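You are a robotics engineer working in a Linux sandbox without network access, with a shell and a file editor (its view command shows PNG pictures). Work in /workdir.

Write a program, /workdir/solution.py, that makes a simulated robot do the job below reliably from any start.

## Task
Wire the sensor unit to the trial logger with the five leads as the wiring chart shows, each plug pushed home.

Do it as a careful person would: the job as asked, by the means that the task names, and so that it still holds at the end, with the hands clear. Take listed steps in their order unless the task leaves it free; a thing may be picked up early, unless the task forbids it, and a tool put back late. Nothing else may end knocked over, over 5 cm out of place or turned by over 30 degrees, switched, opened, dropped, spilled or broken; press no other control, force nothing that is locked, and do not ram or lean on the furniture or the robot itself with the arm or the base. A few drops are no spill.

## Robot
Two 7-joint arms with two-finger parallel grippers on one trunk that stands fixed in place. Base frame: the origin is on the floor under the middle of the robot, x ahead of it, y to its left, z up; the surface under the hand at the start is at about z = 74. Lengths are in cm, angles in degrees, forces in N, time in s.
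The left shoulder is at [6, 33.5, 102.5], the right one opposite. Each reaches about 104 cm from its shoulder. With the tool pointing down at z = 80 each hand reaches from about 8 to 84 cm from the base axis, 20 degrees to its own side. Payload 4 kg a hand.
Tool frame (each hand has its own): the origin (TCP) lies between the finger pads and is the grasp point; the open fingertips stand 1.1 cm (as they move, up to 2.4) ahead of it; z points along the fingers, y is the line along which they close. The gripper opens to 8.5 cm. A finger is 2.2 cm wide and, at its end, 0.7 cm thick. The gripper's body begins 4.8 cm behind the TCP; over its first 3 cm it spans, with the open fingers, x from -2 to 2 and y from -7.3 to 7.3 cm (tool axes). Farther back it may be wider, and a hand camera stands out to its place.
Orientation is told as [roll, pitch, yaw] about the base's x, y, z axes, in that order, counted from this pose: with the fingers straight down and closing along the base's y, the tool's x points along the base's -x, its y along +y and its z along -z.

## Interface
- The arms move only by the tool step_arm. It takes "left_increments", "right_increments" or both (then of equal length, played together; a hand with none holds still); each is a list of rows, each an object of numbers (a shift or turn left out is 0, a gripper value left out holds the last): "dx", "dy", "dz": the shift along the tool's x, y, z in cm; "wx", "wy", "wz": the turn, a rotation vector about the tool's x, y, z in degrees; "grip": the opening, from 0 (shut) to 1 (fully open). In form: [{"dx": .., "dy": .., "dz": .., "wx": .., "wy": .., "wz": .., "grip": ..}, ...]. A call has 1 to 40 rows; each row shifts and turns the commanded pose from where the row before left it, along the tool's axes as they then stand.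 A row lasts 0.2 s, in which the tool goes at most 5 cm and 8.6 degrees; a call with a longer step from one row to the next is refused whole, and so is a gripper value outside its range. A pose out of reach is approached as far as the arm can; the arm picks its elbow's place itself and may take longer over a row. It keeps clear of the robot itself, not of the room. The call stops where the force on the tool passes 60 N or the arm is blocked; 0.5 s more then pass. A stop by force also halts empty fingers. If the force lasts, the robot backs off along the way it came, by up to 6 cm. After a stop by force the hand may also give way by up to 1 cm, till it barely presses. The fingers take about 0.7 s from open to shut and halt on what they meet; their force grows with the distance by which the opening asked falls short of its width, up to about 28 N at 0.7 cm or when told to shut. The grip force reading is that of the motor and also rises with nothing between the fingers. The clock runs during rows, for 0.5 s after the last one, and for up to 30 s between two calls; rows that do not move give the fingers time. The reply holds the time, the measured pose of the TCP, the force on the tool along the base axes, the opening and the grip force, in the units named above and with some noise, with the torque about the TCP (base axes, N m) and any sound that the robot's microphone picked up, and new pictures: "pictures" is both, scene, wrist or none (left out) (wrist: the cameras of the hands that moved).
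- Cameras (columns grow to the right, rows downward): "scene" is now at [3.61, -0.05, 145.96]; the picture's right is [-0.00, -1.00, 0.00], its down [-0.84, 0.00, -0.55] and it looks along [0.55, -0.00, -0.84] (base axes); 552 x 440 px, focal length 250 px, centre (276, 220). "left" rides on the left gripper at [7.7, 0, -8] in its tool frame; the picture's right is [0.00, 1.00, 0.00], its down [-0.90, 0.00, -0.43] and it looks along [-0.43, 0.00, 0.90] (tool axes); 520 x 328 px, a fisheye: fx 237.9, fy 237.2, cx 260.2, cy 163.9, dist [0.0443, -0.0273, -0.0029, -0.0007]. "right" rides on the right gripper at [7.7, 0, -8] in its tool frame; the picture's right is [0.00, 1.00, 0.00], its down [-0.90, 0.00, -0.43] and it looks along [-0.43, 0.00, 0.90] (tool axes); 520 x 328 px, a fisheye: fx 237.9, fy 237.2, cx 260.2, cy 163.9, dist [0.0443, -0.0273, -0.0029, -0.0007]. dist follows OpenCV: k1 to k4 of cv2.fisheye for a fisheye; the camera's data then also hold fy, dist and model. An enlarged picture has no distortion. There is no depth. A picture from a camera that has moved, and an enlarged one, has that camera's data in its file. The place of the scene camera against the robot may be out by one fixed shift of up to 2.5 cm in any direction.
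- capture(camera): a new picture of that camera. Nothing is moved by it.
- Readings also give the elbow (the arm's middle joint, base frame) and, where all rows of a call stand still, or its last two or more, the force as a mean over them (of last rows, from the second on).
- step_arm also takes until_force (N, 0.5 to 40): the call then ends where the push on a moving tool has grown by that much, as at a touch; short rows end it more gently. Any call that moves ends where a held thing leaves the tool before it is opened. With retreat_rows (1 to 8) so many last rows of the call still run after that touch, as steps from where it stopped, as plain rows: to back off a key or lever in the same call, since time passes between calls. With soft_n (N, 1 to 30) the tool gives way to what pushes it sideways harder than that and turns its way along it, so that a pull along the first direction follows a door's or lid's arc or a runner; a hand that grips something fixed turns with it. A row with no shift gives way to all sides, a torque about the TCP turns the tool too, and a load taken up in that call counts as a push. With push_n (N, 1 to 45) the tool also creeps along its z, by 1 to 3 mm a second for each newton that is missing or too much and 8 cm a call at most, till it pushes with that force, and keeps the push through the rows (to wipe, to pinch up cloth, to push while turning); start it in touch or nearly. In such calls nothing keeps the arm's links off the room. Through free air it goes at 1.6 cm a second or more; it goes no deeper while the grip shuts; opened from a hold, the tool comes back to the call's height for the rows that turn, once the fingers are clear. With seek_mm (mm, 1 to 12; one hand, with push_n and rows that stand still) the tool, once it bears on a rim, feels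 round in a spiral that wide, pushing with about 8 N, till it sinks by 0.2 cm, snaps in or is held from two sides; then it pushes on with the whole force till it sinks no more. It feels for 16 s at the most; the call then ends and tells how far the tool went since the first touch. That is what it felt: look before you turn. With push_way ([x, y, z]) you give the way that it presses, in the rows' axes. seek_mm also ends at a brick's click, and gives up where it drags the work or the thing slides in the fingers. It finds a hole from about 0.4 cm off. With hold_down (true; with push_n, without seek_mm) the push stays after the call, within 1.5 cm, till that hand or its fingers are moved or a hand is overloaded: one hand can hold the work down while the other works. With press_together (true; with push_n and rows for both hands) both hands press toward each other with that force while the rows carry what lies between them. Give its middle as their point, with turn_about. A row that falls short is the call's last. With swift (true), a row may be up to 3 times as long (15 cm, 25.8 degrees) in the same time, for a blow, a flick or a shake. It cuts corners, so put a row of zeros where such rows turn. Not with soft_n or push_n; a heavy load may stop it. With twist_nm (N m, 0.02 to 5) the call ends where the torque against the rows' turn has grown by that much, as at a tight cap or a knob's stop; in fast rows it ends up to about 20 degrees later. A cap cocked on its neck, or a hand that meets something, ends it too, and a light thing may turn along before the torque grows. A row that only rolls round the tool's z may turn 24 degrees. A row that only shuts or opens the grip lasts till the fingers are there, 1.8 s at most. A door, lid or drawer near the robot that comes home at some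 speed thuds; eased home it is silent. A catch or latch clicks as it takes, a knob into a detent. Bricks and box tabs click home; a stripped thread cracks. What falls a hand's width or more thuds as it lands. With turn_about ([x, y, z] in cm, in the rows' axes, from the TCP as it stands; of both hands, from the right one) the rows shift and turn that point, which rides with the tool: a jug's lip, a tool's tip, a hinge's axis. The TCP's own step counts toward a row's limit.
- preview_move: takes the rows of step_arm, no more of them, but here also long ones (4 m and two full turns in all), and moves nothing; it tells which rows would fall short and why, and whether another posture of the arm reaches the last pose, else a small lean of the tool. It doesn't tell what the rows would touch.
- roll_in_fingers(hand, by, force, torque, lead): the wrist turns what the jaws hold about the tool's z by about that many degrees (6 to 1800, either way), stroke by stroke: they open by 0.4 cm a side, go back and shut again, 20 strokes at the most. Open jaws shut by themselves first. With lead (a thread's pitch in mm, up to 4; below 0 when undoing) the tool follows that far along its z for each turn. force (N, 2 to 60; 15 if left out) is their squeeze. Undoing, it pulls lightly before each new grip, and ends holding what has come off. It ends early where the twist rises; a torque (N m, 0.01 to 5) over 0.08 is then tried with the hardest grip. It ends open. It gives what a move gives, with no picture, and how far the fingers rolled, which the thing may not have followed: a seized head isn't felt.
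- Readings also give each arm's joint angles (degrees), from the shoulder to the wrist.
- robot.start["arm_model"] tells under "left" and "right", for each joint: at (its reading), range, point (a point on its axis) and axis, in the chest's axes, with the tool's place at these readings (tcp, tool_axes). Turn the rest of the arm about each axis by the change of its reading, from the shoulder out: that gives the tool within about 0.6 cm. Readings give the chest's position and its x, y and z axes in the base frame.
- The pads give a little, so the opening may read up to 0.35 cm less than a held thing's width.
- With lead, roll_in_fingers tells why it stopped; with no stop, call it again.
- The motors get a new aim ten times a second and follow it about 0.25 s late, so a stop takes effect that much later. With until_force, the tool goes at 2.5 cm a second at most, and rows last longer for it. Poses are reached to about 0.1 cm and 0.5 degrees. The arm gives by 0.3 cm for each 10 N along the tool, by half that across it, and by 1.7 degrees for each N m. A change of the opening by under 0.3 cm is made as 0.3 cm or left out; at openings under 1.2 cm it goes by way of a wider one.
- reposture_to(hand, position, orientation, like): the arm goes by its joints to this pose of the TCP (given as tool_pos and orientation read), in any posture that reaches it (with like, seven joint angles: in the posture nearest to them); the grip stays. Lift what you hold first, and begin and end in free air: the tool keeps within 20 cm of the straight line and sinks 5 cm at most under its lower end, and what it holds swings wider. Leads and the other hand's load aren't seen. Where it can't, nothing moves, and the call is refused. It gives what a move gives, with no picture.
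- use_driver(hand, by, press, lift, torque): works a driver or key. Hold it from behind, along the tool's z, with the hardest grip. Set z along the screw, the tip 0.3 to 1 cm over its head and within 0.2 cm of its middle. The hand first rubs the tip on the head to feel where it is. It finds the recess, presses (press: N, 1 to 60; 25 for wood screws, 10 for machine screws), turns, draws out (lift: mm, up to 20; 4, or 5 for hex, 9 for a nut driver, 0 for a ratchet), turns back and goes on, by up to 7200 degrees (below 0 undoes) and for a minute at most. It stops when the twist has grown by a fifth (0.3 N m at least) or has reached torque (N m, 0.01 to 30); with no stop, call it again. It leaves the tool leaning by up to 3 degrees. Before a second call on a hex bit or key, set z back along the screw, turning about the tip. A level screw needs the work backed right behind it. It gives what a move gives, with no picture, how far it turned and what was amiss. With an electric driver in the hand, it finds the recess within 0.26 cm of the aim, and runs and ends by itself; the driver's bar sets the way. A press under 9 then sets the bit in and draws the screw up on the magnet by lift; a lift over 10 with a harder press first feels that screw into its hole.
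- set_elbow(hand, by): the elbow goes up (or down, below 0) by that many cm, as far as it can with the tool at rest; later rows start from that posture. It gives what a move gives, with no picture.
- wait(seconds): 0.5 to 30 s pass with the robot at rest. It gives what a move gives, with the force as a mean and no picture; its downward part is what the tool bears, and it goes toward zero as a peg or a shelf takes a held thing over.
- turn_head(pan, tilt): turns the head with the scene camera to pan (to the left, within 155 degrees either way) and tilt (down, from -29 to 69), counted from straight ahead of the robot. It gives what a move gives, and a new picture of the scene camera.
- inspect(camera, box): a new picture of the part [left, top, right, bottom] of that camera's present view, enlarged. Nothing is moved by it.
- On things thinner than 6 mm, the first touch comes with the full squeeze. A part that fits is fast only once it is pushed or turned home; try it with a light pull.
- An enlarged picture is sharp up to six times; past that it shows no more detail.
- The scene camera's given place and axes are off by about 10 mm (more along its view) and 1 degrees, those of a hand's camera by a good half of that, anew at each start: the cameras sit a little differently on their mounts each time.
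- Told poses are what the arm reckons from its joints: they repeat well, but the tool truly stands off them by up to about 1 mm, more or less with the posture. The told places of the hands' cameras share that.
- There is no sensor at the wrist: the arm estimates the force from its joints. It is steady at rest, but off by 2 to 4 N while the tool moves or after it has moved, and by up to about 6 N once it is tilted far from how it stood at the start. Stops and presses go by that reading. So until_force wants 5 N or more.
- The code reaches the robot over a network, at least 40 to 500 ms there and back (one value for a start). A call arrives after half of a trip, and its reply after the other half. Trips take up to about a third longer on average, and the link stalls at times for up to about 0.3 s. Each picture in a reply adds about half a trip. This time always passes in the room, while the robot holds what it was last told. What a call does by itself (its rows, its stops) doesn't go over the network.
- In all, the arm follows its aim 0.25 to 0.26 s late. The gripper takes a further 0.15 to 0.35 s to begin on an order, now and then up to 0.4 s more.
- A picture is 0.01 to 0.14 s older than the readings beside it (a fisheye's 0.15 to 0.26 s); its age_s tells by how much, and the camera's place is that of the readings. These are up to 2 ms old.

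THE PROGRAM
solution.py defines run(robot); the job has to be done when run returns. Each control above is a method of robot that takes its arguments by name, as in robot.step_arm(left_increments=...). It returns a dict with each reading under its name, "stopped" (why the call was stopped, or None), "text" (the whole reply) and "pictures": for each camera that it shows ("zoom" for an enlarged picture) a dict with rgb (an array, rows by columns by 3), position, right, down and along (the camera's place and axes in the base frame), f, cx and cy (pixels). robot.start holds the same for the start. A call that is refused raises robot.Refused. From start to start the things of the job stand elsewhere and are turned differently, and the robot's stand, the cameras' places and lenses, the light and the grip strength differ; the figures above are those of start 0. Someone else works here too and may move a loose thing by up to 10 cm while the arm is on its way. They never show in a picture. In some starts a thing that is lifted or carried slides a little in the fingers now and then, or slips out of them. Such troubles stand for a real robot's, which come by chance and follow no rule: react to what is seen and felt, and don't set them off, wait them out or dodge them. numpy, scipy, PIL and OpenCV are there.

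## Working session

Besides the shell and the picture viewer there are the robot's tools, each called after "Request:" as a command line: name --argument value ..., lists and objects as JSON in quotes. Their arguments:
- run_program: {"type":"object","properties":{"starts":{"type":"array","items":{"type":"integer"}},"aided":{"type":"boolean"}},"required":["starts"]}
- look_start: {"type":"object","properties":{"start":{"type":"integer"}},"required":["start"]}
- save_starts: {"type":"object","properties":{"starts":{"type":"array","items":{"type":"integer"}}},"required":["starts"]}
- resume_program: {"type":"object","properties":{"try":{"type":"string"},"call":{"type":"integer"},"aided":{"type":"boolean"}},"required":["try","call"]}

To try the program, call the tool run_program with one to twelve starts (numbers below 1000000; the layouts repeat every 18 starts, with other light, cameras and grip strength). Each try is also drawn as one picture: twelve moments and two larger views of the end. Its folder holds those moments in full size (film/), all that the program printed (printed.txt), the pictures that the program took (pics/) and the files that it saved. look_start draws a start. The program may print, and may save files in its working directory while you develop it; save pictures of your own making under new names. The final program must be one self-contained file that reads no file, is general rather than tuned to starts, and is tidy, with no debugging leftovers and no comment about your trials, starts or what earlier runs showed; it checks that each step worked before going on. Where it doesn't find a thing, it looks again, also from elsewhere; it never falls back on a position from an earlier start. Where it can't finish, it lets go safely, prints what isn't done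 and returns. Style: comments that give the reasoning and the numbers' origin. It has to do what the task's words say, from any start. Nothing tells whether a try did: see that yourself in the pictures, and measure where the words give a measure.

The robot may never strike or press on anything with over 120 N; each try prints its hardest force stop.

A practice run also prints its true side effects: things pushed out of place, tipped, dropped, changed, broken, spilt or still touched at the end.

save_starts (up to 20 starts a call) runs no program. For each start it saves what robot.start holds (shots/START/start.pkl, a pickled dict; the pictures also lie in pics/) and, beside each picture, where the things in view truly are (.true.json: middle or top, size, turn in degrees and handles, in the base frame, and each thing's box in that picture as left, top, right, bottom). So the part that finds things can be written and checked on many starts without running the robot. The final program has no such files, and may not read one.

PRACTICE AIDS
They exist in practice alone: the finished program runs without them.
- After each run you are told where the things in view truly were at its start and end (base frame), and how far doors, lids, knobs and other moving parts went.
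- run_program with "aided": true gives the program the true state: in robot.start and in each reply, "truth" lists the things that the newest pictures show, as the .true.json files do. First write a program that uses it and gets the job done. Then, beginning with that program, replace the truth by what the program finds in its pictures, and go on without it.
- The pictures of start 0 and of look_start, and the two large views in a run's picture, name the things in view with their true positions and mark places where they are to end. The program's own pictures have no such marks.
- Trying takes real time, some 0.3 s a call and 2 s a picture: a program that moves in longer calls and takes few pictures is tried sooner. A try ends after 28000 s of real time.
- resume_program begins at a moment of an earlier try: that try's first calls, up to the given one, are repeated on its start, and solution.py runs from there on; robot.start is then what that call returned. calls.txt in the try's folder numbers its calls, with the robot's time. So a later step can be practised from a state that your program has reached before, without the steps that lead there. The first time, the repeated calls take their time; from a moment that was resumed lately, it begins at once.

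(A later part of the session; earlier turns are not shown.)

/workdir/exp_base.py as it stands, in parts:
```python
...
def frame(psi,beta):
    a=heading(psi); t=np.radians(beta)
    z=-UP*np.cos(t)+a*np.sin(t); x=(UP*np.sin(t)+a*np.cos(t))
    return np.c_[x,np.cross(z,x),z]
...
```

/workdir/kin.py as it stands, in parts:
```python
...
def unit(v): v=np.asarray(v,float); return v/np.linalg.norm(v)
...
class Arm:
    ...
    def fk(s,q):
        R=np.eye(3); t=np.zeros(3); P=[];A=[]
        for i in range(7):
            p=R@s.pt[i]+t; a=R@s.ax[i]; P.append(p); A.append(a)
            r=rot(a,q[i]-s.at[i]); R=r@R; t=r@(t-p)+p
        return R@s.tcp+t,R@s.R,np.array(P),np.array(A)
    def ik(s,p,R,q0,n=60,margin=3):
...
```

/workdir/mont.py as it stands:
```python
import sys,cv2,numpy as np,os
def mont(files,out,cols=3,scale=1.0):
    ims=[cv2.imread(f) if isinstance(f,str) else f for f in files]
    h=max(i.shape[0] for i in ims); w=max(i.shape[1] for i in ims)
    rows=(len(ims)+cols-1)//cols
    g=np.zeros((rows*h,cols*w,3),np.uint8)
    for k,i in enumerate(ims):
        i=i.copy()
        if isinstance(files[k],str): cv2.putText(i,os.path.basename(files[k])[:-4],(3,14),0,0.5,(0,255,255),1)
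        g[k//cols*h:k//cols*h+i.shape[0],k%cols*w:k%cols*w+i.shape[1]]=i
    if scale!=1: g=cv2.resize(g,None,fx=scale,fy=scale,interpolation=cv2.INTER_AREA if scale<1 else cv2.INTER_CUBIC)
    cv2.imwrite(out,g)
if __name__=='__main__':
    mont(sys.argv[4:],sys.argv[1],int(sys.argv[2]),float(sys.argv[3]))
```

View /workdir/v/m.png

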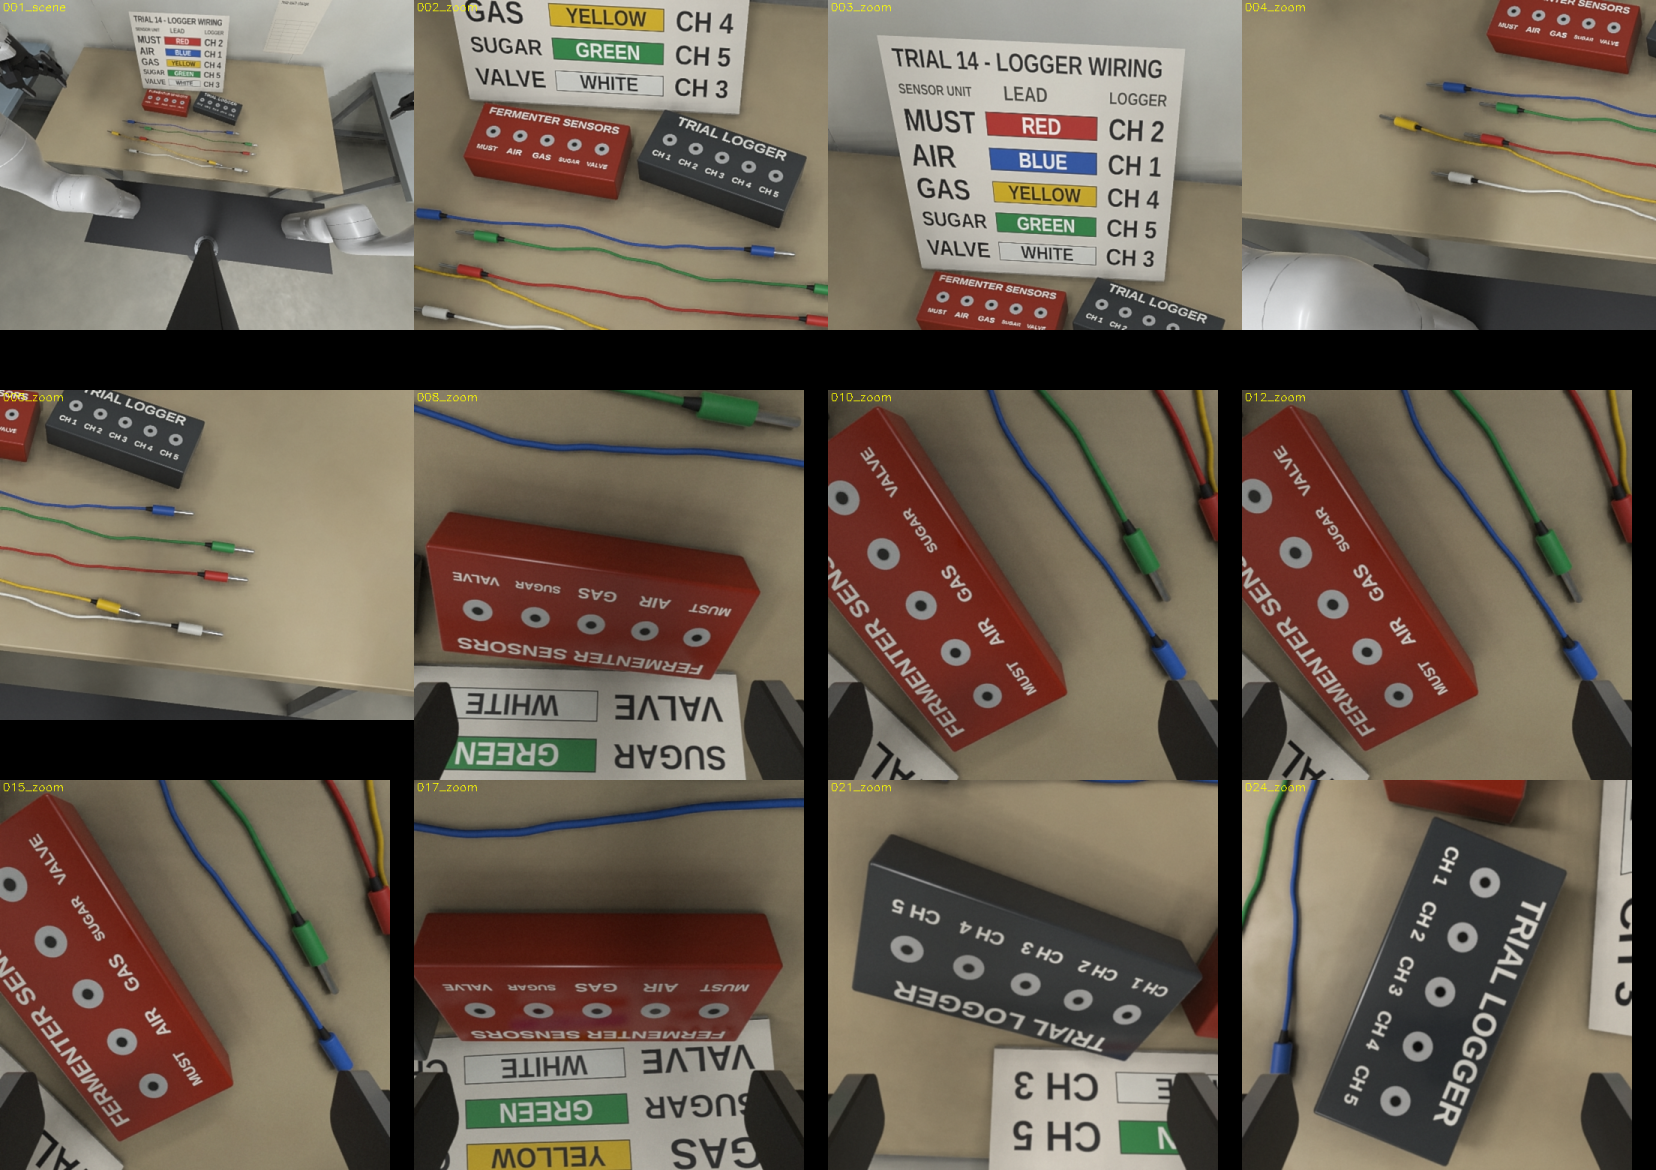

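```bash
cd /workdir; cat > iktest.py <<'E'
import re,glob,pickle
from kin import *
from exp_base import frame
st=pickle.load(open('shots/0/start.pkl','rb'))
A={h:Arm(st,h) for h in('left','right')}
data=[]
for f in sorted(glob.glob('runs/010*/printed.txt')):
    prev={}
    for l in open(f):
        m=re.match(r'step_arm \S+ (\w+) \[(.*?)\] \[(.*?)\].* q \[(.*?)\](.*)',l)
        if not m: continue
        h=m[1]; s=np.r_[[float(x) for x in m[2].split(',')],[float(x) for x in m[3].split()]]; q=np.array([float(x) for x in m[4].split()])
        if h in prev and 'reach' not in m[5] and abs(s[3]-prev[h][0][3])<130 and abs(s[3]-prev[h][0][3])>10: data.append((h,*prev[h],s,q))
        prev[h]=(s,q)
def swivel(arm,q):
    P=arm.fk(q)[2]; s,e,w=P[1],P[3],P[5]; n=unit(w-s); u=unit(np.array([0,0,1.])-n*n[2]); v=np.cross(n,u); d=e-s
    return np.degrees(np.arctan2(d@v,d@u))
for h,s0,q0,s1,q1 in data:
    q=q0
    for t in np.linspace(0,1,40):
        s=s0+(s1-s0)*t; q=A[h].ik(s[:3],frame(*s[3:]),q,margin=0)
        if q is None: break
    print(h[0],q0.astype(int),q1.astype(int),None if q is None else np.round(q).astype(int),'swivel %.0f -> %.0f pred %.0f'%(swivel(A[h],q0),swivel(A[h],q1),np.nan if q is None else swivel(A[h],q)))
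E
python3 iktest.py | head -40
```

```text
l [-70  13 -43  97   9  74 176] [ -2  36 -39  90  40  56 117] [ -2  36 -40  90  40  56 116] swivel -12 -> -24 pred -25
l [ -2  36 -39  90  40  56 117] [-17  45 -33  72  -1  60  73] [-18  45 -34  72  -1  60  72] swivel -24 -> -25 pred -25
l [-17  45 -33  72  -1  60  73] [ 78  40  62 120 -47   5   0] [ 78  40  62 120 -51   5   4] swivel -25 -> 36 pred 36
l [ 78  40  62 120 -47   5   0] [  34   72   76   15  -48  116 -112] [  35   72   81   16  -52  116 -111] swivel 36 -> 72 pred 77
l [  34   72   76   15  -48  116 -112] [  75   63   94  116  -85   59 -134] [  75   61   92  116  -84   57 -135] swivel 72 -> 72 pred 70
l [  75   63   94  116  -85   59 -134] [ 42  18  90 104 -12  68 -39] [ 41  23  94 104 -18  70 -33] swivel 72 -> 27 pred 34
r [-75  15 -51  97  12  74 172] [  0  46 -46  76  43  60 140] [  0  46 -47  76  44  60 140] swivel 15 -> 34 pred 35
r [  0  46 -46  76  43  60 140] [  1  67 -42  24  14  93  84] [  0  67 -44  25  15  92  84] swivel 34 -> 42 pred 43
r [  1  67 -42  24  14  93  84] [ 40  30  17 114 -26  -6  10] [ 43  30  20 113 -22  -6   6] swivel 42 -> -8 pred -10
r [ 36  74  74   2 -47 110 -98] [ 41  24  95 104 -19  71 -32] None swivel -48 -> -36 pred nan
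l [-70  13 -43  97   9  74 175] [  3  32 -44  99  41  52 116] [  3  32 -45  99  42  52 116] swivel -12 -> -24 pred -25
l [  3  32 -44  99  41  52 116] [-12  42 -37  79  -1  59  76] [-12  42 -37  79   0  59  75] swivel -24 -> -26 pred -26
l [-12  42 -37  79  -1  59  76] [ 62  23  19 128 -78 -23  40] [ 66  23  24 128 -78 -21  40] swivel -26 -> 7 pred 10
l [ 62  23  19 128 -78 -23  40] [  38   55    0   42 -160  -98   53] [  43   55   14   43 -170  -96   58] swivel 7 -> -1 pred 10
l [  38   55    0   42 -160  -98   53] [  44   22   13  123 -138   -9  -62] [  53   23   23  124 -166   -7  -35] swivel -1 -> 5 pred 9
l [  44   22   13  123 -138   -9  -62] [ -88   35  -96  101 -135  -87   76] [ -80   13  -63  101 -158  -71  101] swivel 5 -> -49 pred -15
r [-86  21 -69  96  20  76 164] [-13  31 -55 107  46  51 115] [-14  31 -55 107  46  51 115] swivel 26 -> 28 pred 28
r [-13  31 -55 107  46  51 115] [-27  42 -46  84   5  59  76] [-27  42 -46  84   5  59  77] swivel 28 -> 31 pred 31
r [-27  42 -46  84   5  59  76] [ 37  19  -1 136 -68 -30  34] [ 27  19 -14 136 -70 -34  37] swivel 31 -> 1 pred 5
r [ 37  19  -1 136 -68 -30  34] [  31   47   -1   59 -159  -89   52] [  33   47    1   59 -160  -88   53] swivel 1 -> 2 pred -0
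r [  31   47   -1   59 -159  -89   52] [  36   18   15  130 -142   -4  -52] [  41   18   21  131 -165   -4  -29] swivel 2 -> -5 pred -7
r [  36   18   15  130 -142   -4  -52] [ -88   32  -93  101 -138  -84   79] [ -85   17  -73  101 -153  -73   96] swivel -5 -> 45 pred 22
l [ 91 -51  70  99  48  99 129] [152 -49  96 106  66  71 102] [152 -49  96 106  67  72 102] swivel -75 -> -56 pred -56
l [152 -49  96 106  66  71 102] [142 -57 105  82  34  67  56] [142 -56 106  82  33  67  57] swivel -56 -> -59 pred -58
l [142 -57 105  82  34  67  56] [ 160  -66   84  135  108   99 -118] [175 -26 134 135 -70 -45  46] swivel -59 -> -76 pred -20
l [ 176  -22  160  118    8   21 -176] [104  -7 130 104  15  68 -68] None swivel -7 -> -6 pred nan
r [-70  13 -43  97   9  74 175] [  5  36 -43  92  41  54 120] [  4  36 -45  92  42  55 120] swivel 12 -> 26 pred 27
r [  5  36 -43  92  41  54 120] [ -9  46 -36  72   1  62  76] [ -9  46 -36  71   1  63  76] swivel 26 -> 27 pred 27
r [ -9  46 -36  72   1  62  76] [ 79  31  48 124 -61  -6  23] [ 77  30  45 124 -66  -7  28] swivel 27 -> -23 pred -21
r [ 79  31  48 124 -61  -6  23] [  52   72   87   31  -52  110 -100] [  52   72   88   31  -53  111 -100] swivel -23 -> -82 pred -83
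r [  52   72   87   31  -52  110 -100] [  83   68  100  119  -90   70 -125] [  83   67  100  119  -89   69 -125] swivel -82 -> -80 pred -79
r [  83   68  100  119  -90   70 -125] [ 41  26  99 105 -22  72 -28] [ 40  28 100 105 -24  73 -25] swivel -80 -> -39 pred -42
l [  -4   10   37   99   -6   74 -168] [  64   23   68  119  -31   40 -164] [  55   18   55  119  -21   37 -174] swivel 8 -> 25 pred 17
l [  42   73  113   95  -70  117 -176] [ 66  63 113 142 -87  80 -92] None swivel 97 -> 81 pred nan
l [ 66  63 113 142 -87  80 -92] [ 39  33 104 104 -29  76 -19] [ 39  33 104 104 -29  76 -19] swivel 81 -> 49 pred 50
r [-71  13 -44  97   9  74 175] [ 16  38 -44  89  44  58 111] [ 16  38 -46  89  45  59 110] swivel 12 -> 28 pred 29
r [ 16  38 -44  89  44  58 111] [ -1  46 -41  73   5  59  66] [  0  45 -39  74   4  59  67] swivel 28 -> 31 pred 29
r [ -1  46 -41  73   5  59  66] [ 61  27   6 117 -97 -31  56] [100  41  64 118 -33   8 -17] swivel 31 -> -2 pred -38
r [ 61  27   6 117 -97 -31  56] [  46   71    0    7 -158 -117   56] [  46   71    4    7 -162 -117   57] swivel -2 -> 9 pred 6
r [  46   71    0    7 -158 -117   56] [  53   26    9  114 -141  -17  -65] [  64   27   24  115 -165  -14  -43] swivel 9 -> -4 pred -11
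```

```bash
mkdir -p /workdir/src; cd /workdir; cat > src/p1_base.py <<'E'
import itertools

import cv2
import numpy as np
from scipy.optimize import least_squares, linear_sum_assignment
from scipy.spatial.transform import Rotation

# ---------------------------------------------------------------------------
# The parts' sizes in cm, measured in enlarged hand-camera pictures.
# ---------------------------------------------------------------------------
TABLE_GUESS = 74.0                       # from the robot's data sheet; refined from the sockets
BOX_HALF_LENGTH, BOX_HALF_WIDTH, BOX_HEIGHT = 11.0, 5.0, 4.8
PITCH, RING_RADIUS, HOLE_RADIUS = 3.9, 1.05, 0.4
BARREL_RADIUS, BARREL_LENGTH = 0.7, 3.2
PIN_RADIUS, PIN_LENGTH = 0.3, 3.0
SLEEVE_RADII, SLEEVE_LENGTH = (0.38, 0.25), 1.0   # the black cone between barrel and cord
CORD_RADIUS, CORD_LENGTH = 0.18, 43.0
COLOURS = ("red", "blue", "yellow", "green", "white")

UP = np.array([0.0, 0.0, 1.0])
SIDE = {"left": 1, "right": -1}


class Trouble(Exception):
    """A step did not work; the caller looks again and tries anew."""


# ---------------------------------------------------------------------------
# Geometry
# ---------------------------------------------------------------------------
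def unit(v):
    v = np.asarray(v, float)
    return v / np.maximum(np.linalg.norm(v, axis=-1, keepdims=True), 1e-9)


def wrap(degrees):
    return (degrees + 180.0) % 360.0 - 180.0


def heading(azimuth, elevation=0.0):
    """Unit vector(s) at that angle from the base's x axis and above the horizontal."""
    a, e = np.broadcast_arrays(np.radians(azimuth), np.radians(elevation))
    return np.stack([np.cos(a) * np.cos(e), np.sin(a) * np.cos(e), np.sin(e)], -1)


def azimuth_of(v):
    return float(np.degrees(np.arctan2(v[1], v[0])))


def elevation_of(v):
    return float(np.degrees(np.arctan2(v[2], np.hypot(v[0], v[1]))))


def distance_to_segment(points, a, b):
    t = np.clip((points - a) @ (b - a) / max((b - a) @ (b - a), 1e-9), 0, 1)
    return np.linalg.norm(points - a - t[..., None] * (b - a), axis=-1)


# ---------------------------------------------------------------------------
# Pictures
# ---------------------------------------------------------------------------
class Picture:
    """A picture with its camera model. `mount` (3 shifts in cm, 3 turns in degrees, in the
    camera's own axes) corrects the told place of the camera."""

    def __init__(self, data, mount=np.zeros(6)):
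        self.data = data
        self.rgb = np.asarray(data["rgb"], np.float32)
        self.focal = np.array([data["f"], data.get("fy", data["f"])])
        self.centre = np.array([data["cx"], data["cy"]]) - 0.5   # told from the pixels' corner
        self.fisheye = data.get("dist")
        told = unit([data["right"], data["down"], data["along"]])
        self.position = np.asarray(data["position"], float) + mount[:3] @ told
        self.axes = Rotation.from_rotvec(mount[3:], degrees=True).as_matrix() @ told

    def project(self, points):
        c = (np.asarray(points) - self.position) @ self.axes.T
        if self.fisheye is None:
            return self.centre + self.focal * c[..., :2] / np.maximum(c[..., 2:], 1e-3)
        r = np.maximum(np.linalg.norm(c[..., :2], axis=-1, keepdims=True), 1e-9)
        t = np.minimum(np.arctan2(r, c[..., 2:]), 1.4)
        bent = t * (1 + sum(k * t ** (2 * i + 2) for i, k in enumerate(self.fisheye)))
        return self.centre + self.focal * c[..., :2] * bent / r

    def inside(self, pixels, margin=1.0):
        size = np.array(self.rgb.shape[1::-1])
        return np.all((pixels >= margin) & (pixels <= size - 1 - margin), -1)

    def sample(self, pixels, image=None):
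        """Colours at an array of pixels of shape (rows, columns, 2)."""
        return cv2.remap(self.rgb if image is None else image, pixels.astype(np.float32), None,
                         cv2.INTER_LINEAR, borderMode=cv2.BORDER_REPLICATE)


class Plan:
    """A level grid at some height, on which pictures are redrawn true to scale. Its columns
    run along `yaw` and its rows a quarter turn to the right of that, as seen from above."""

    def __init__(self, middle, yaw, half_size, step):
        self.step, self.yaw = step, yaw
        self.directions = np.array([heading(yaw), heading(yaw - 90)])
        self.half = np.round(np.array(half_size) / step).astype(int)
        self.middle = np.array(middle, float)
        columns, rows = (np.arange(-n, n + 1) for n in self.half)
        self.points = self.place(np.stack(np.meshgrid(columns, rows), -1) + self.half)

    def place(self, cells):
        return self.middle + (np.asarray(cells) - self.half) * self.step @ self.directions

    def cell(self, points):
        return (np.asarray(points) - self.middle) @ self.directions.T / self.step + self.half

    def draw(self, pictures):
        """The colours on the grid, and where any of the pictures shows it."""
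        rgb = np.zeros(self.points.shape, np.float32)
        seen = np.zeros(self.points.shape[:2], bool)
        for picture in pictures:
            pixels = picture.project(self.points)
            new = picture.inside(pixels) & ~seen
            rgb[new] = picture.sample(pixels)[new]
            seen |= new
        return rgb, seen


def blur(image, sigma):
    return cv2.GaussianBlur(image, (0, 0), sigma)


def peak_offset(before, at, after):
    """Where the top of a parabola through three samples lies, from the middle one."""
    return np.clip(0.5 * (before - after) / np.minimum(before - 2 * at + after, -1e-9), -0.5, 0.5)


def fit_outline(pictures, outline, guess, spread, rounds=3):
    """Fits a model's outline to the edges in the pictures.

    outline(parameters, eye) gives points on the outline, a point just outside of each, and
    whether the inside is known to be the paler side. The parameters lie within about `spread`
    of `guess`. Returns them, their standard errors and, for each picture, which of the outline's
    points found an edge.
    """
    x = np.array(guess, float)
    spread = np.asarray(spread, float)
    scatter = np.random.default_rng(0).normal(size=(1500, len(x)))
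    scatter *= np.linspace(0, 1, len(scatter))[:, None] ** 0.5
    for round_ in range(rounds):
        width = spread * 0.3 ** round_
        strengths, slopes, visible = [], [], []
        views = []
        for picture in pictures:
            points, outer, paler = outline(x, picture.position)
            pixels = picture.project(points)
            normals = unit(picture.project(outer) - pixels)
            # How far each point moves across its edge for one `spread` of each parameter.
            moved = [picture.project(outline(x + 0.01 * d, picture.position)[0]) for d in np.diag(spread)]
            slopes.append(np.stack([((m - pixels) * normals).sum(1) / 0.01 for m in moved], 1))
            views.append((picture, pixels, normals, paler))
        slope = np.vstack(slopes)
        reach = int(np.clip(2.5 * np.linalg.norm(slope * width / spread, axis=1).max(), 6, 70))
        offsets = np.arange(-reach - 1, reach + 2)
        for picture, pixels, normals, paler in views:
            # Profiles across the edge, each a mean of five lines to quiet the grain.
            along = normals[:, ::-1] * [1, -1]
            line = pixels[:, None] + offsets[:, None] * normals[:, None]
            profile = sum(picture.sample(line + k * along[:, None]) for k in range(-2, 3)) / 5
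            change = (profile[:, :-2] - profile[:, 2:]) / np.sqrt(profile[:, 1:-1].mean(2, keepdims=True) + 20)
            strength = np.where(paler[:, None], np.maximum(change[..., 1:].mean(2) * 1.7, 0),
                                np.linalg.norm(change, axis=2))
            strengths.append(cv2.GaussianBlur(strength.astype(np.float32), (5, 1), 0.9)
                             * picture.inside(line[:, 1:-1]))
            visible.append(len(pixels))
        strength = np.vstack(strengths)
        rows = np.arange(len(strength))
        peaks = np.zeros(strength.shape, bool)
        peaks[:, 1:-1] = ((strength[:, 1:-1] >= strength[:, :-2]) & (strength[:, 1:-1] > strength[:, 2:])
                          & (strength[:, 1:-1] > 0.45))
        # Search: the trial that lays most of the outline on edges. Strong edges count little
        # more than weak ones, or print in the background would outweigh the outline.
        merit = cv2.GaussianBlur(np.tanh(strength / 2) * peaks, (0, 0), sigmaX=max(1.0, reach / 14), sigmaY=0.01)
        merit /= merit.max() + 1e-9
        prior = (x - guess) / spread
        step = np.zeros(len(x))
        for scale in (1.0, 0.35, 0.12):
            trials = step + scale * scatter * width / spread
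            at = np.clip(np.round(trials @ slope.T).astype(int) + reach, 0, 2 * reach)
            step = trials[np.argmax(merit[rows, at].sum(1) - 0.5 * ((trials + prior) ** 2).sum(1))]
        # Polish: least squares on the nearest edges, with those that do not fit weighted down.
        for tolerance in (3.0, 2.0, 1.5, 1.5):
            expected = slope @ step + reach
            closeness = np.exp(-0.5 * ((np.arange(2 * reach + 1) - expected[:, None]) / tolerance) ** 2)
            nearest = np.clip((closeness * peaks * np.tanh(strength / 2)).argmax(1), 1, 2 * reach - 1)
            error = nearest + peak_offset(*(strength[rows, nearest + k] for k in (-1, 0, 1))) - expected
            weight = (peaks[rows, nearest] * np.tanh(strength[rows, nearest] / 2)
                      * np.maximum(0, 1 - (error / (1.5 * tolerance)) ** 2) ** 2)
            normal = slope.T @ (slope * weight[:, None]) + np.eye(len(x))
            step = step + np.linalg.solve(normal, slope.T @ (weight * error) - prior - step)
        x = x + step * spread
    found = np.split(weight > 0.12, np.cumsum(visible)[:-1])
    return x, np.sqrt(np.diag(np.linalg.inv(normal))) * spread, found
E
cat > src/p2_box.py <<'E'


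# ---------------------------------------------------------------------------
# The two boxes
# ---------------------------------------------------------------------------
class Box:
    """`middle` is the middle socket's mouth; `yaw` points along the row of sockets, to the
    right as one reads the labels. The labels are on the side that faces the robot."""

    def __init__(self, name, middle, yaw):
        self.name, self.middle, self.yaw = name, np.array(middle, float), yaw
        self.print = None

    def point(self, right, back=0.0, up=0.0):
        right, back, up = (np.asarray(v, float)[..., None] for v in (right, back, up))
        return self.middle + right * heading(self.yaw) + back * heading(self.yaw + 90) + up * UP

    def local(self, points):
        return (points - self.middle) @ np.array([heading(self.yaw), heading(self.yaw + 90), UP]).T

    def socket(self, index):
        return self.point((np.asarray(index) - 2) * PITCH)

    def corners(self, margin=0.0):
        signs = np.array(list(itertools.product((-1, 1), (-1, 1), (0, -1))))
        return self.point(*(signs * [BOX_HALF_LENGTH + margin, BOX_HALF_WIDTH + margin, BOX_HEIGHT]).T)

    def distance(self, points):
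        """From the box's surface; below zero inside it."""
        d = (np.abs(self.local(points) + [0, 0, BOX_HEIGHT / 2])
             - [BOX_HALF_LENGTH, BOX_HALF_WIDTH, BOX_HEIGHT / 2])
        return np.linalg.norm(np.maximum(d, 0), axis=-1) + np.minimum(d.max(-1), 0)

    def top_plan(self, step, margin=0.0):
        return Plan(self.middle, self.yaw, (BOX_HALF_LENGTH + margin, BOX_HALF_WIDTH + margin), step)


def paleness(rgb):
    """High on the white rings and print, low on both the red and the dark top."""
    return rgb[..., 1:].min(-1)


def ring_response(rgb, step):
    """How much each cell of a plan looks like a socket: a pale ring, dark inside and all round."""
    pale = np.log(paleness(rgb) + 15)
    n = int(1.6 / step)
    x, y = np.meshgrid(*[np.arange(-n, n + 1) * step] * 2)
    r, quarter = np.hypot(x, y), (np.arctan2(y, x) + np.pi / 4) // (np.pi / 2) % 4

    def mean(mask):
        return cv2.filter2D(pale, -1, (mask / mask.sum()).astype(np.float32))

    ring = (r > HOLE_RADIUS + 0.1) & (r < RING_RADIUS - 0.1)
    around = (r > RING_RADIUS + 0.15) & (r < 1.6)
    rims = np.min([mean(ring & (quarter == k)) - mean(around & (quarter == k)) for k in range(4)], 0)
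    return np.maximum(np.minimum(rims, 2 * (mean(ring) - mean(r < HOLE_RADIUS - 0.1))), 0)


def find_rows(picture, plan):
    """Rows of five free sockets on a plan, best first, as (score, middle, yaw, is red)."""
    rgb, seen = plan.draw([picture])
    response = cv2.dilate(ring_response(rgb, plan.step) * seen, np.ones((3, 3), np.uint8))
    best, best_yaw = np.zeros_like(response), np.zeros_like(response)
    for yaw in np.arange(-150.0, -29.0, 1.5):       # the labels face the robot, within 60 degrees
        stride = plan.directions @ heading(yaw) * PITCH / plan.step
        five = [cv2.warpAffine(response, np.c_[np.eye(2), k * stride], response.shape[::-1]) for k in range(-2, 3)]
        total = 0.5 * (np.mean(five, 0) + np.min(five, 0))
        best_yaw[total > best] = yaw
        best = np.maximum(best, total)
    best, rows = blur(best, 1.0), []
    for _ in range(2):
        row, column = np.unravel_index(best.argmax(), best.shape)
        box = Box("", plan.place((column, row)), float(best_yaw[row, column]))
        top = box.distance(plan.points) < 0.1
        red, green, _ = np.median(rgb[top], 0)
        rows.append((float(best[row, column]), box.middle, box.yaw, bool(red > 1.6 * green)))
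        best[box.distance(plan.points) < 4] = 0
    return rows


def ring_outline(middle, direction, count=28, radius=None):
    """The outer edges of the five rings, for fit_outline."""
    angle = np.linspace(0, 2 * np.pi, count, endpoint=False)[:, None]
    spokes = np.cos(angle) * direction + np.sin(angle) * unit(np.cross(UP, direction))
    return ring_spokes(middle + np.arange(-2, 3)[:, None] * PITCH * direction, spokes, radius or RING_RADIUS)


def ring_spokes(centres, spokes, radius):
    points = (centres[:, None] + radius * spokes).reshape(-1, 3)
    return points, points + 0.01 * np.tile(spokes, (len(centres), 1)), np.ones(len(points), bool)
E
cat > dev.py <<'E'
import json,glob,cv2,numpy as np,os,pickle
def load(f):
    d=json.load(open(f[:-4]+'.json')); d['rgb']=cv2.imread(f)[:,:,::-1].copy()
    for k in('position','right','down','along','dist'):
        if k in d: d[k]=np.array(d[k])
    return d
def src():
    return ''.join(open(f).read() for f in sorted(glob.glob('/workdir/src/p*.py')))
E
cat > t_ring.py <<'E'
from dev import *
exec(src())
import time
from mont import mont
for run in sorted(glob.glob('runs/010*')):
    fs=sorted(glob.glob(run+'/pics/*.png'))
    sc=Picture(load(fs[3])); t=time.time()
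    rows=find_rows(sc,Plan([62,0,78.8],-90,(60,32),0.2)); print(run,'%.1fs'%(time.time()-t),[(round(r[0],2),r[1].round(1),r[2],r[3]) for r in rows])
    zs=[f for f in fs if 'zoom' in f]
    rows=find_rows(Picture(load(zs[0])),Plan((rows[0][1]+rows[1][1])/2,-90,(32,20),0.15)); print('  ',[(round(r[0],2),r[1].round(1),r[2],r[3]) for r in rows])
    rows.sort(key=lambda r:not r[3])
    for k,hand in enumerate(SIDE):
        obs=[]
        for f in zs[4+5*k:9+5*k]:
            pic=Picture(load(f))
            r=find_rows(pic,Plan(rows[k][1],-90,(15,12),0.12))[0]
            for i in range(5):
                c=r[1]+heading(r[2])*PITCH*(i-2)
                if not pic.inside(pic.project(c),25): continue
                ang=np.linspace(0,2*np.pi,32,endpoint=False)
                sp=heading(np.degrees(ang))
                x,e,fd=fit_outline([pic],lambda x,eye:ring_spokes(np.array([[x[0],x[1],c[2]]]),sp,x[2]),[c[0],c[1],1.05],[0.2,0.2,0.1])
                if fd[0].mean()>0.8: obs.append((pic.data,i,pic.project([x[0],x[1],c[2]]),x[2],np.linalg.norm(c-pic.position)))
        def res(x):
            out=[]
            for d,i,uv,_,_ in obs:
                p=Picture({**d,'rgb':d['rgb'][:1,:1]},x[:6]); out.append(p.project(x[6:9]+heading(x[9],x[10])*x[11]*(i-2))-uv)
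            return np.r_[np.ravel(out),x[:6]/0.6*0.5]
        s=least_squares(res,np.r_[np.zeros(6),rows[k][1],rows[k][2],0,3.9])
        rad=[o[3]*np.linalg.norm(s.x[6:9]+heading(s.x[9])*s.x[11]*(o[1]-2)-Picture(o[0],s.x[:6]).position)/o[4] for o in obs]
        print('   ',hand,len(obs),'mount',s.x[:6].round(2),'box',s.x[6:].round(3),'rms %.2f'%np.sqrt(np.mean(s.fun[:-6]**2)),'ring %.3f+-%.3f'%(np.mean(rad),np.std(rad)))
E
python3 t_ring.py
```

```text
runs/010_start18 0.6s [(0.31, array([71.4, -7.4, 78.8]), -102.0, False), (0.19, array([71.8, 17.6, 78.8]), -90.0, True)]
   [(1.08, array([71.8, 17.6, 78.8]), -90.0, True), (0.75, array([71.3, -7.3, 78.8]), -103.5, False)]
    left 25 mount [-0.1  -0.5  -0.37 -0.04 -0.53  2.14] box [ 71.67   17.208  78.824 -90.541   0.923   4.009] rms 0.47 ring 1.023+-0.004
    right 25 mount [ 0.76  0.1  -1.6  -0.91  0.11 -0.09] box [ 7.08080e+01 -7.93000e+00  7.87440e+01 -1.04141e+02  3.10000e-02
  4.19200e+00] rms 0.65 ring 1.072+-0.005
runs/010_start19 0.5s [(0.15, array([53.4,  8.2, 78.8]), -97.5, True), (0.13, array([ 55. , -15.6,  78.8]), -91.5, False)]
   [(0.56, array([53.4,  8.3, 78.8]), -97.5, True), (0.52, array([ 55.1, -15.7,  78.8]), -91.5, False)]
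    left 25 mount [ 0.51 -0.05  0.36 -0.31 -0.27 -0.06] box [ 56.104   8.271  78.739 -96.92   -0.216   3.819] rms 0.57 ring 0.968+-0.003
    right 24 mount [ 0.17  0.34 -0.14 -0.13 -0.56  0.92] box [ 57.163 -17.142  78.821 -91.857   0.173   4.172] rms 0.72 ring 1.065+-0.004
runs/010_start20 0.5s [(0.86, array([58.4, 18.2, 78.8]), -91.5, True), (0.73, array([62.8, -6. , 78.8]), -81.0, False)]
   [(0.88, array([58.5, 18.1, 78.8]), -93.0, True), (0.73, array([62.8, -6.1, 78.8]), -81.0, False)]
    left 25 mount [-0.07 -0.04 -0.61 -0.36  0.05  0.41] box [ 59.781  18.373  78.795 -91.921   0.107   4.031] rms 0.27 ring 1.023+-0.004
    right 25 mount [-0.15  0.67 -1.03 -0.68 -1.1  -0.02] box [ 64.302  -6.671  78.817 -81.131  -0.175   3.896] rms 0.84 ring 0.999+-0.008
runs/010_start30 0.6s [(0.3, array([57.8,  1.2, 78.8]), -108.0, False), (0.2, array([58.4, 26.2, 78.8]), -94.5, True)]
   [(0.9, array([58.4, 26.3, 78.8]), -94.5, True), (0.66, array([57.8,  1.3, 78.8]), -106.5, False)]
    left 21 mount [ 5.3  -2.2  15.17 -5.65 23.83  9.14] box [ 52.85   26.836  77.514 -83.953   4.753   1.971] rms 5.50 ring 0.491+-0.068
    right 25 mount [-0.2  -0.37  0.37  0.05 -0.54  0.22] box [ 5.66220e+01  1.64300e+00  7.89240e+01 -1.05942e+02  2.00000e-03
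  4.01600e+00] rms 0.26 ring 1.033+-0.008
```

```bash
cd /workdir; python3 -c "
import pickle,numpy as np
for i in range(18):
    s=pickle.load(open(f'shots/{i}/start.pkl','rb'))
    print(i,np.round(s['left_joint angles']).astype(int),np.round(s['right_joint angles']).astype(int),s['left_orientation'],s['right_orientation'])
"; sed -i 's/^PITCH, RING_RADIUS, HOLE_RADIUS = .*/PITCH, RING_RADIUS, HOLE_RADIUS = 4.0, 1.02, 0.4/' src/p1_base.py
python3 - <<'E'
import cv2
im=cv2.imread('/workdir/runs/003_start0/pics/009_zoom.png'); 
a=cv2.resize(im[70:470,190:330],None,fx=2.5,fy=2.5,interpolation=cv2.INTER_CUBIC)
im=cv2.imread('/workdir/runs/002_start0/pics/005_zoom.png'); 
b=cv2.resize(cv2.rotate(im[250:390,150:520],cv2.ROTATE_90_COUNTERCLOCKWISE),None,fx=2.5,fy=2.5,interpolation=cv2.INTER_CUBIC)
import sys; sys.path.insert(0,'/workdir')
from mont import mont
mont([a,b],'/workdir/v/m.png',2)
E
```

```text
0 [ -4  24 -31  79  12  80 154] [-10  18 -46  86  13  82 143] [-0.1, 0.0, 0.1] [0.0, -0.1, -0.1]
1 [ 15  24 -26  81  10  77 139] [-34  33 -72  89  31  81 141] [0.0, 0.0, 0.0] [0.0, 0.0, 0.0]
2 [139 -50  77  89  50 101 123] [-14  32 -51  82  24  78 142] [-0.1, 0.0, 0.0] [0.0, 0.0, 0.0]
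3 [-40  38 -78  78  37  92 147] [ 20  24 -20  80   8  77 140] [0.0, -0.1, 0.0] [0.0, 0.0, 0.1]
4 [-14  23 -39  84  14  78 155] [  0  17 -35  80  10  86 146] [0.0, 0.0, 0.1] [0.0, 0.0, 0.1]
5 [-16   8 -38  90   5  84 158] [ 10  21 -28  80  10  82 142] [0.0, 0.1, 0.0] [0.0, 0.0, 0.0]
6 [ -1  14 -31  86   7  82 150] [-16  30 -52  82  24  80 144] [0.0, 0.0, 0.0] [0.1, -0.2, -0.1]
7 [-28  21 -51  83  16  84 157] [ 14  22 -26  74   9  86 141] [0.0, 0.0, 0.0] [0.0, 0.0, 0.0]
8 [-35  25 -66  80  23  90 150] [ -3  20 -41  85  13  80 142] [0.0, 0.0, 0.0] [0.0, 0.0, 0.1]
9 [  16   24   33   83  -13   77 -162] [  6  19 -31  76  10  87 143] [0.0, 0.0, 0.1] [-0.1, 0.0, 0.0]
10 [  0  14 -30  84   7  84 150] [-20  29 -57  78  24  85 145] [0.0, 0.0, 0.0] [0.1, 0.1, 0.0]
11 [-30  25 -61  82  22  85 150] [  0  32 -40  73  20  82 142] [0.0, -0.1, 0.0] [0.1, 0.0, 0.1]
12 [  14   17   32   81   -9   84 -162] [ 44  18   0  80   0  82 136] [0.2, 0.0, 0.1] [0.0, 0.0, 0.1]
13 [-45  38 -86  92  38  86 136] [  7  22 -33  83  12  78 139] [-0.1, -0.1, 0.0] [0.0, 0.0, 0.0]
14 [  3  16 -29  84   8  83 148] [-10  31 -47  79  23  80 143] [0.0, -0.1, 0.0] [-0.2, -0.2, 0.0]
15 [  1  33 -39  73  20  80 142] [-51  38 -91  92  38  89 138] [0.0, 0.1, 0.0] [0.0, 0.0, 0.0]
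16 [ -1  20 -21  80   7  81 160] [-21  33 -62  80  29  84 140] [0.0, -0.1, 0.0] [0.0, 0.0, -0.1]
17 [  8  23 -33  81  12  79 139] [-26  32 -64  84  29  82 141] [-0.1, 0.0, -0.1] [0.0, -0.1, 0.0]
```

View /workdir/v/m.png

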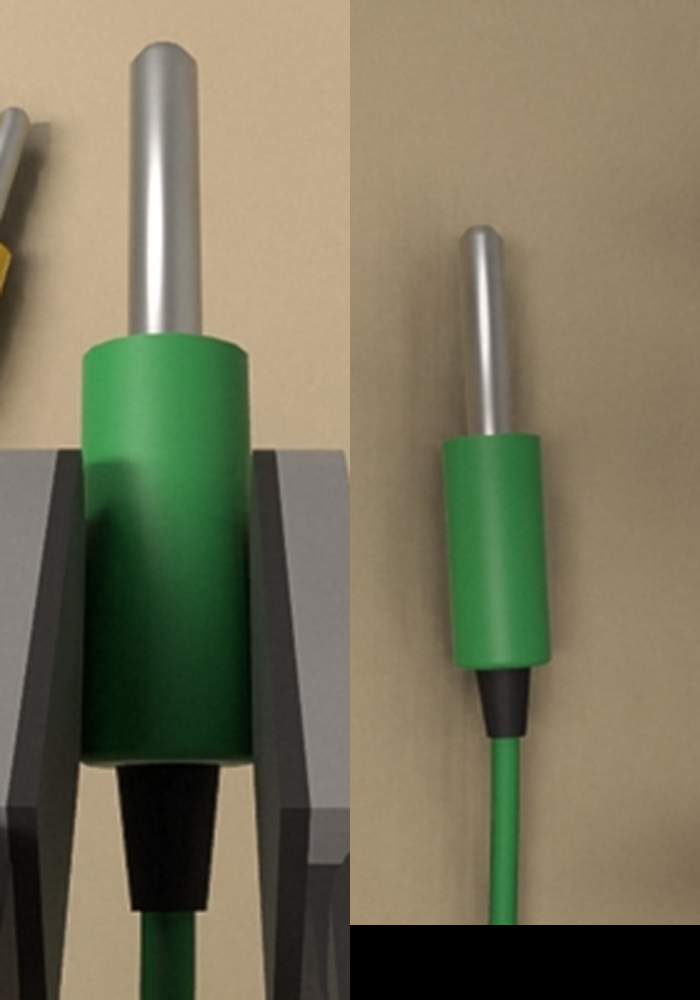

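```bash
cd /workdir; python3 - <<'E'
s=open('src/p1_base.py').read()
s=s.replace('''    outline(parameters, eye) gives points on the outline, a point just outside of each, and
    whether the inside is known to be the paler side. The parameters lie within about `spread`
    of `guess`.''','''    outline(parameters, eye) gives points on the outline, its direction at each, and whether
    its left side is known to be the paler one. The parameters lie within about `spread`
    of `guess`.''')
s=s.replace('''            points, outer, paler = outline(x, picture.position)
            pixels = picture.project(points)
            normals = unit(picture.project(outer) - pixels)
''','''            points, directions, paler = outline(x, picture.position)
            pixels = picture.project(points)
            normals = unit(picture.project(points + 0.01 * directions) - pixels)[:, ::-1] * [-1, 1]
''')
open('src/p1_base.py','w').write(s)
s=open('src/p2_box.py').read()
s=s[:s.index('def ring_outline')]+'''def ring_outline(centres):
    """The outer edges of level rings, anticlockwise, for fit_outline."""
    angles = np.arange(0, 360, 12)
    points = (centres[:, None] + RING_RADIUS * heading(angles)).reshape(-1, 3)
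    return points, np.tile(heading(angles + 90), (len(centres), 1)), np.ones(len(points), bool)
'''
open('src/p2_box.py','w').write(s)
E
cat > t_col.py <<'E'
from dev import *
exec(src())
from mont import mont
out=[]
for i in range(18):
    s=pickle.load(open(f'shots/{i}/start.pkl','rb'))
    T=json.load(open(f'shots/{i}/pics/000_scene.true.json'))['things']
    pl=[t for t in T if 'plug' in t['name']]
    line=''
    for cam,sg in(('left',1),('right',-1)):
        pic=Picture(s['pictures'][cam])
        mid=np.mean([t['centre'] for t in pl if (t['centre'][1]-np.mean([u['centre'][1] for u in pl]))*sg>0],0)
        rgb,seen=Plan(mid,-90,(18,16),0.1).draw([pic])
        table=np.median(rgb[seen],0)
        l=np.log((blur(rgb,2)+4)/(table+4)); line+=' | %s t%s'%(cam[0],table.astype(int))
        P=Plan(mid,-90,(18,16),0.1)
        for t in pl:
            c=np.array(t['centre'])
            m=(np.linalg.norm(P.points-c,axis=2)<2.2)&seen
            if m.sum()<1400: continue
            v=l[m]; u,w=v[:,0]-v[:,1],v[:,2]-v[:,1]
            sc={'r':u,'b':w-u,'y':-w,'g':-u-w*.5,'w':v[:,2]}[t['name'][0]]
            k=np.argsort(-sc)[:120]
            line+=' %s(%.2f %.2f %.2f)'%(t['name'][0],np.median(u[k]),np.median(w[k]),np.median(v[k].max(1)))
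        if i%2: break
    print(i,line)
E
python3 t_col.py | cut -c1-260
```

```text
0  | l t[172 153 121] r(0.83 0.09 0.10) b(-0.41 0.69 0.35) y(0.09 -0.92 0.17) g(-0.73 -0.30 -0.03) w(-0.08 0.17 0.57) | r t[149 133 104] r(0.82 0.08 0.16) b(-0.39 0.67 0.32) y(0.08 -0.81 0.27) g(-0.68 -0.28 -0.11) w(-0.08 0.16 0.61)
1  | l t[143 137 114] r(0.84 0.09 -0.08) b(-0.44 0.71 0.26) g(-0.74 -0.30 -0.04) w(-0.07 0.15 0.52)
2  | l t[152 140 115] r(0.85 0.08 0.01) b(-0.44 0.71 0.27) g(-0.72 -0.30 -0.09) w(-0.07 0.15 0.55) | r t[153 141 118] r(0.87 0.08 -0.10) b(-0.45 0.72 0.23) g(-0.74 -0.31 -0.10) w(-0.07 0.15 0.51)
3  | l t[167 152 117] b(-0.44 0.72 0.21) g(-0.73 -0.32 -0.15)
4  | l t[120 103  81] r(0.82 0.11 0.20) b(-0.49 0.75 0.30) y(0.08 -0.97 0.32) g(-0.79 -0.32 0.05) w(-0.09 0.16 0.73) | r t[143 129 103] r(0.79 0.10 0.13) b(-0.42 0.70 0.25) y(0.09 -0.81 0.26) g(-0.69 -0.27 -0.05) w(-0.08 0.16 0.57)
5  | l t[111  99  81] r(0.93 0.08 0.06) b(-0.51 0.75 0.33) y(0.08 -0.88 0.28) g(-0.70 -0.27 0.05) w(-0.09 0.16 0.74)
6  | l t[151 137 112] r(0.80 0.11 0.10) b(-0.43 0.72 0.28) y(0.08 -0.85 0.26) w(-0.08 0.16 0.58) | r t[139 120  96] r(0.87 0.08 0.05) b(-0.48 0.74 0.30) y(0.09 -0.97 0.14) g(-0.76 -0.30 -0.13) w(-0.09 0.16 0.57)
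7  | l t[160 145 122] r(0.84 0.05 -0.04) b(-0.44 0.68 0.26) g(-0.69 -0.31 -0.12)
8  | l t[169 158 138] r(0.90 0.08 -0.08) b(-0.46 0.70 0.17) y(0.09 -0.89 0.06) g(-0.73 -0.29 -0.13) w(-0.07 0.13 0.46) | r t[163 158 141] r(0.85 0.08 0.07) b(-0.48 0.71 0.18) g(-0.71 -0.29 -0.09) w(-0.07 0.13 0.48)
9  | l t[160 149 119] r(0.91 0.06 -0.06) b(-0.46 0.72 0.24) y(0.11 -0.98 0.05) g(-0.73 -0.30 -0.17)
10  | l t[127 119 102] r(0.93 0.09 -0.02) b(-0.54 0.77 0.24) y(0.10 -1.01 0.12) g(-0.78 -0.31 -0.08) w(-0.08 0.16 0.57) | r t[122 113  95] r(0.87 0.09 0.03) b(-0.51 0.75 0.30) y(0.10 -0.95 0.26) g(-0.79 -0.32 -0.13) w(-0.08 0.16 0.53)
11  | l t[170 152 118] r(0.89 0.07 -0.09) b(-0.46 0.72 0.25) y(0.10 -0.95 0.11) g(-0.76 -0.32 -0.16)
12  | l t[127 115  91] r(0.87 0.07 -0.10) b(-0.51 0.75 0.18) y(0.10 -1.03 0.16) g(-0.76 -0.31 -0.17) | r t[127 116  91] r(0.89 0.07 0.04) b(-0.48 0.73 0.23) y(0.11 -1.00 0.15) g(-0.77 -0.31 -0.08) w(-0.08 0.16 0.47)
13  | l t[180 170 142] r(0.83 0.07 0.04) b(-0.41 0.65 0.20) y(0.09 -0.94 0.15) g(-0.74 -0.33 -0.09) w(-0.07 0.14 0.47)
14  | l t[187 170 140] r(0.80 0.08 0.09) b(-0.42 0.68 0.24) y(0.09 -0.86 0.17) g(-0.66 -0.27 -0.05) w(-0.09 0.16 0.53) | r t[169 154 124] r(0.82 0.10 -0.01) b(-0.42 0.70 0.27) y(0.09 -1.06 0.21) g(-0.75 -0.31 -0.05) w(-0.08 0.17 0.52)
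15  | l t[159 145 113] r(0.90 0.07 -0.17) b(-0.47 0.75 0.12) g(-0.74 -0.33 -0.38)
16  | l t[136 130 112] r(0.85 0.09 0.04) b(-0.46 0.72 0.27) y(0.11 -0.96 0.16) g(-0.76 -0.31 -0.08) w(-0.07 0.15 0.57) | r t[156 151 133] r(0.83 0.10 0.06) b(-0.43 0.71 0.25) g(-0.72 -0.28 -0.10) w(-0.08 0.15 0.55)
17  | l t[187 171 139] r(0.80 0.07 0.10) b(-0.39 0.67 0.25) y(0.07 -0.87 0.22) g(-0.66 -0.28 -0.06) w(-0.08 0.16 0.52)
```

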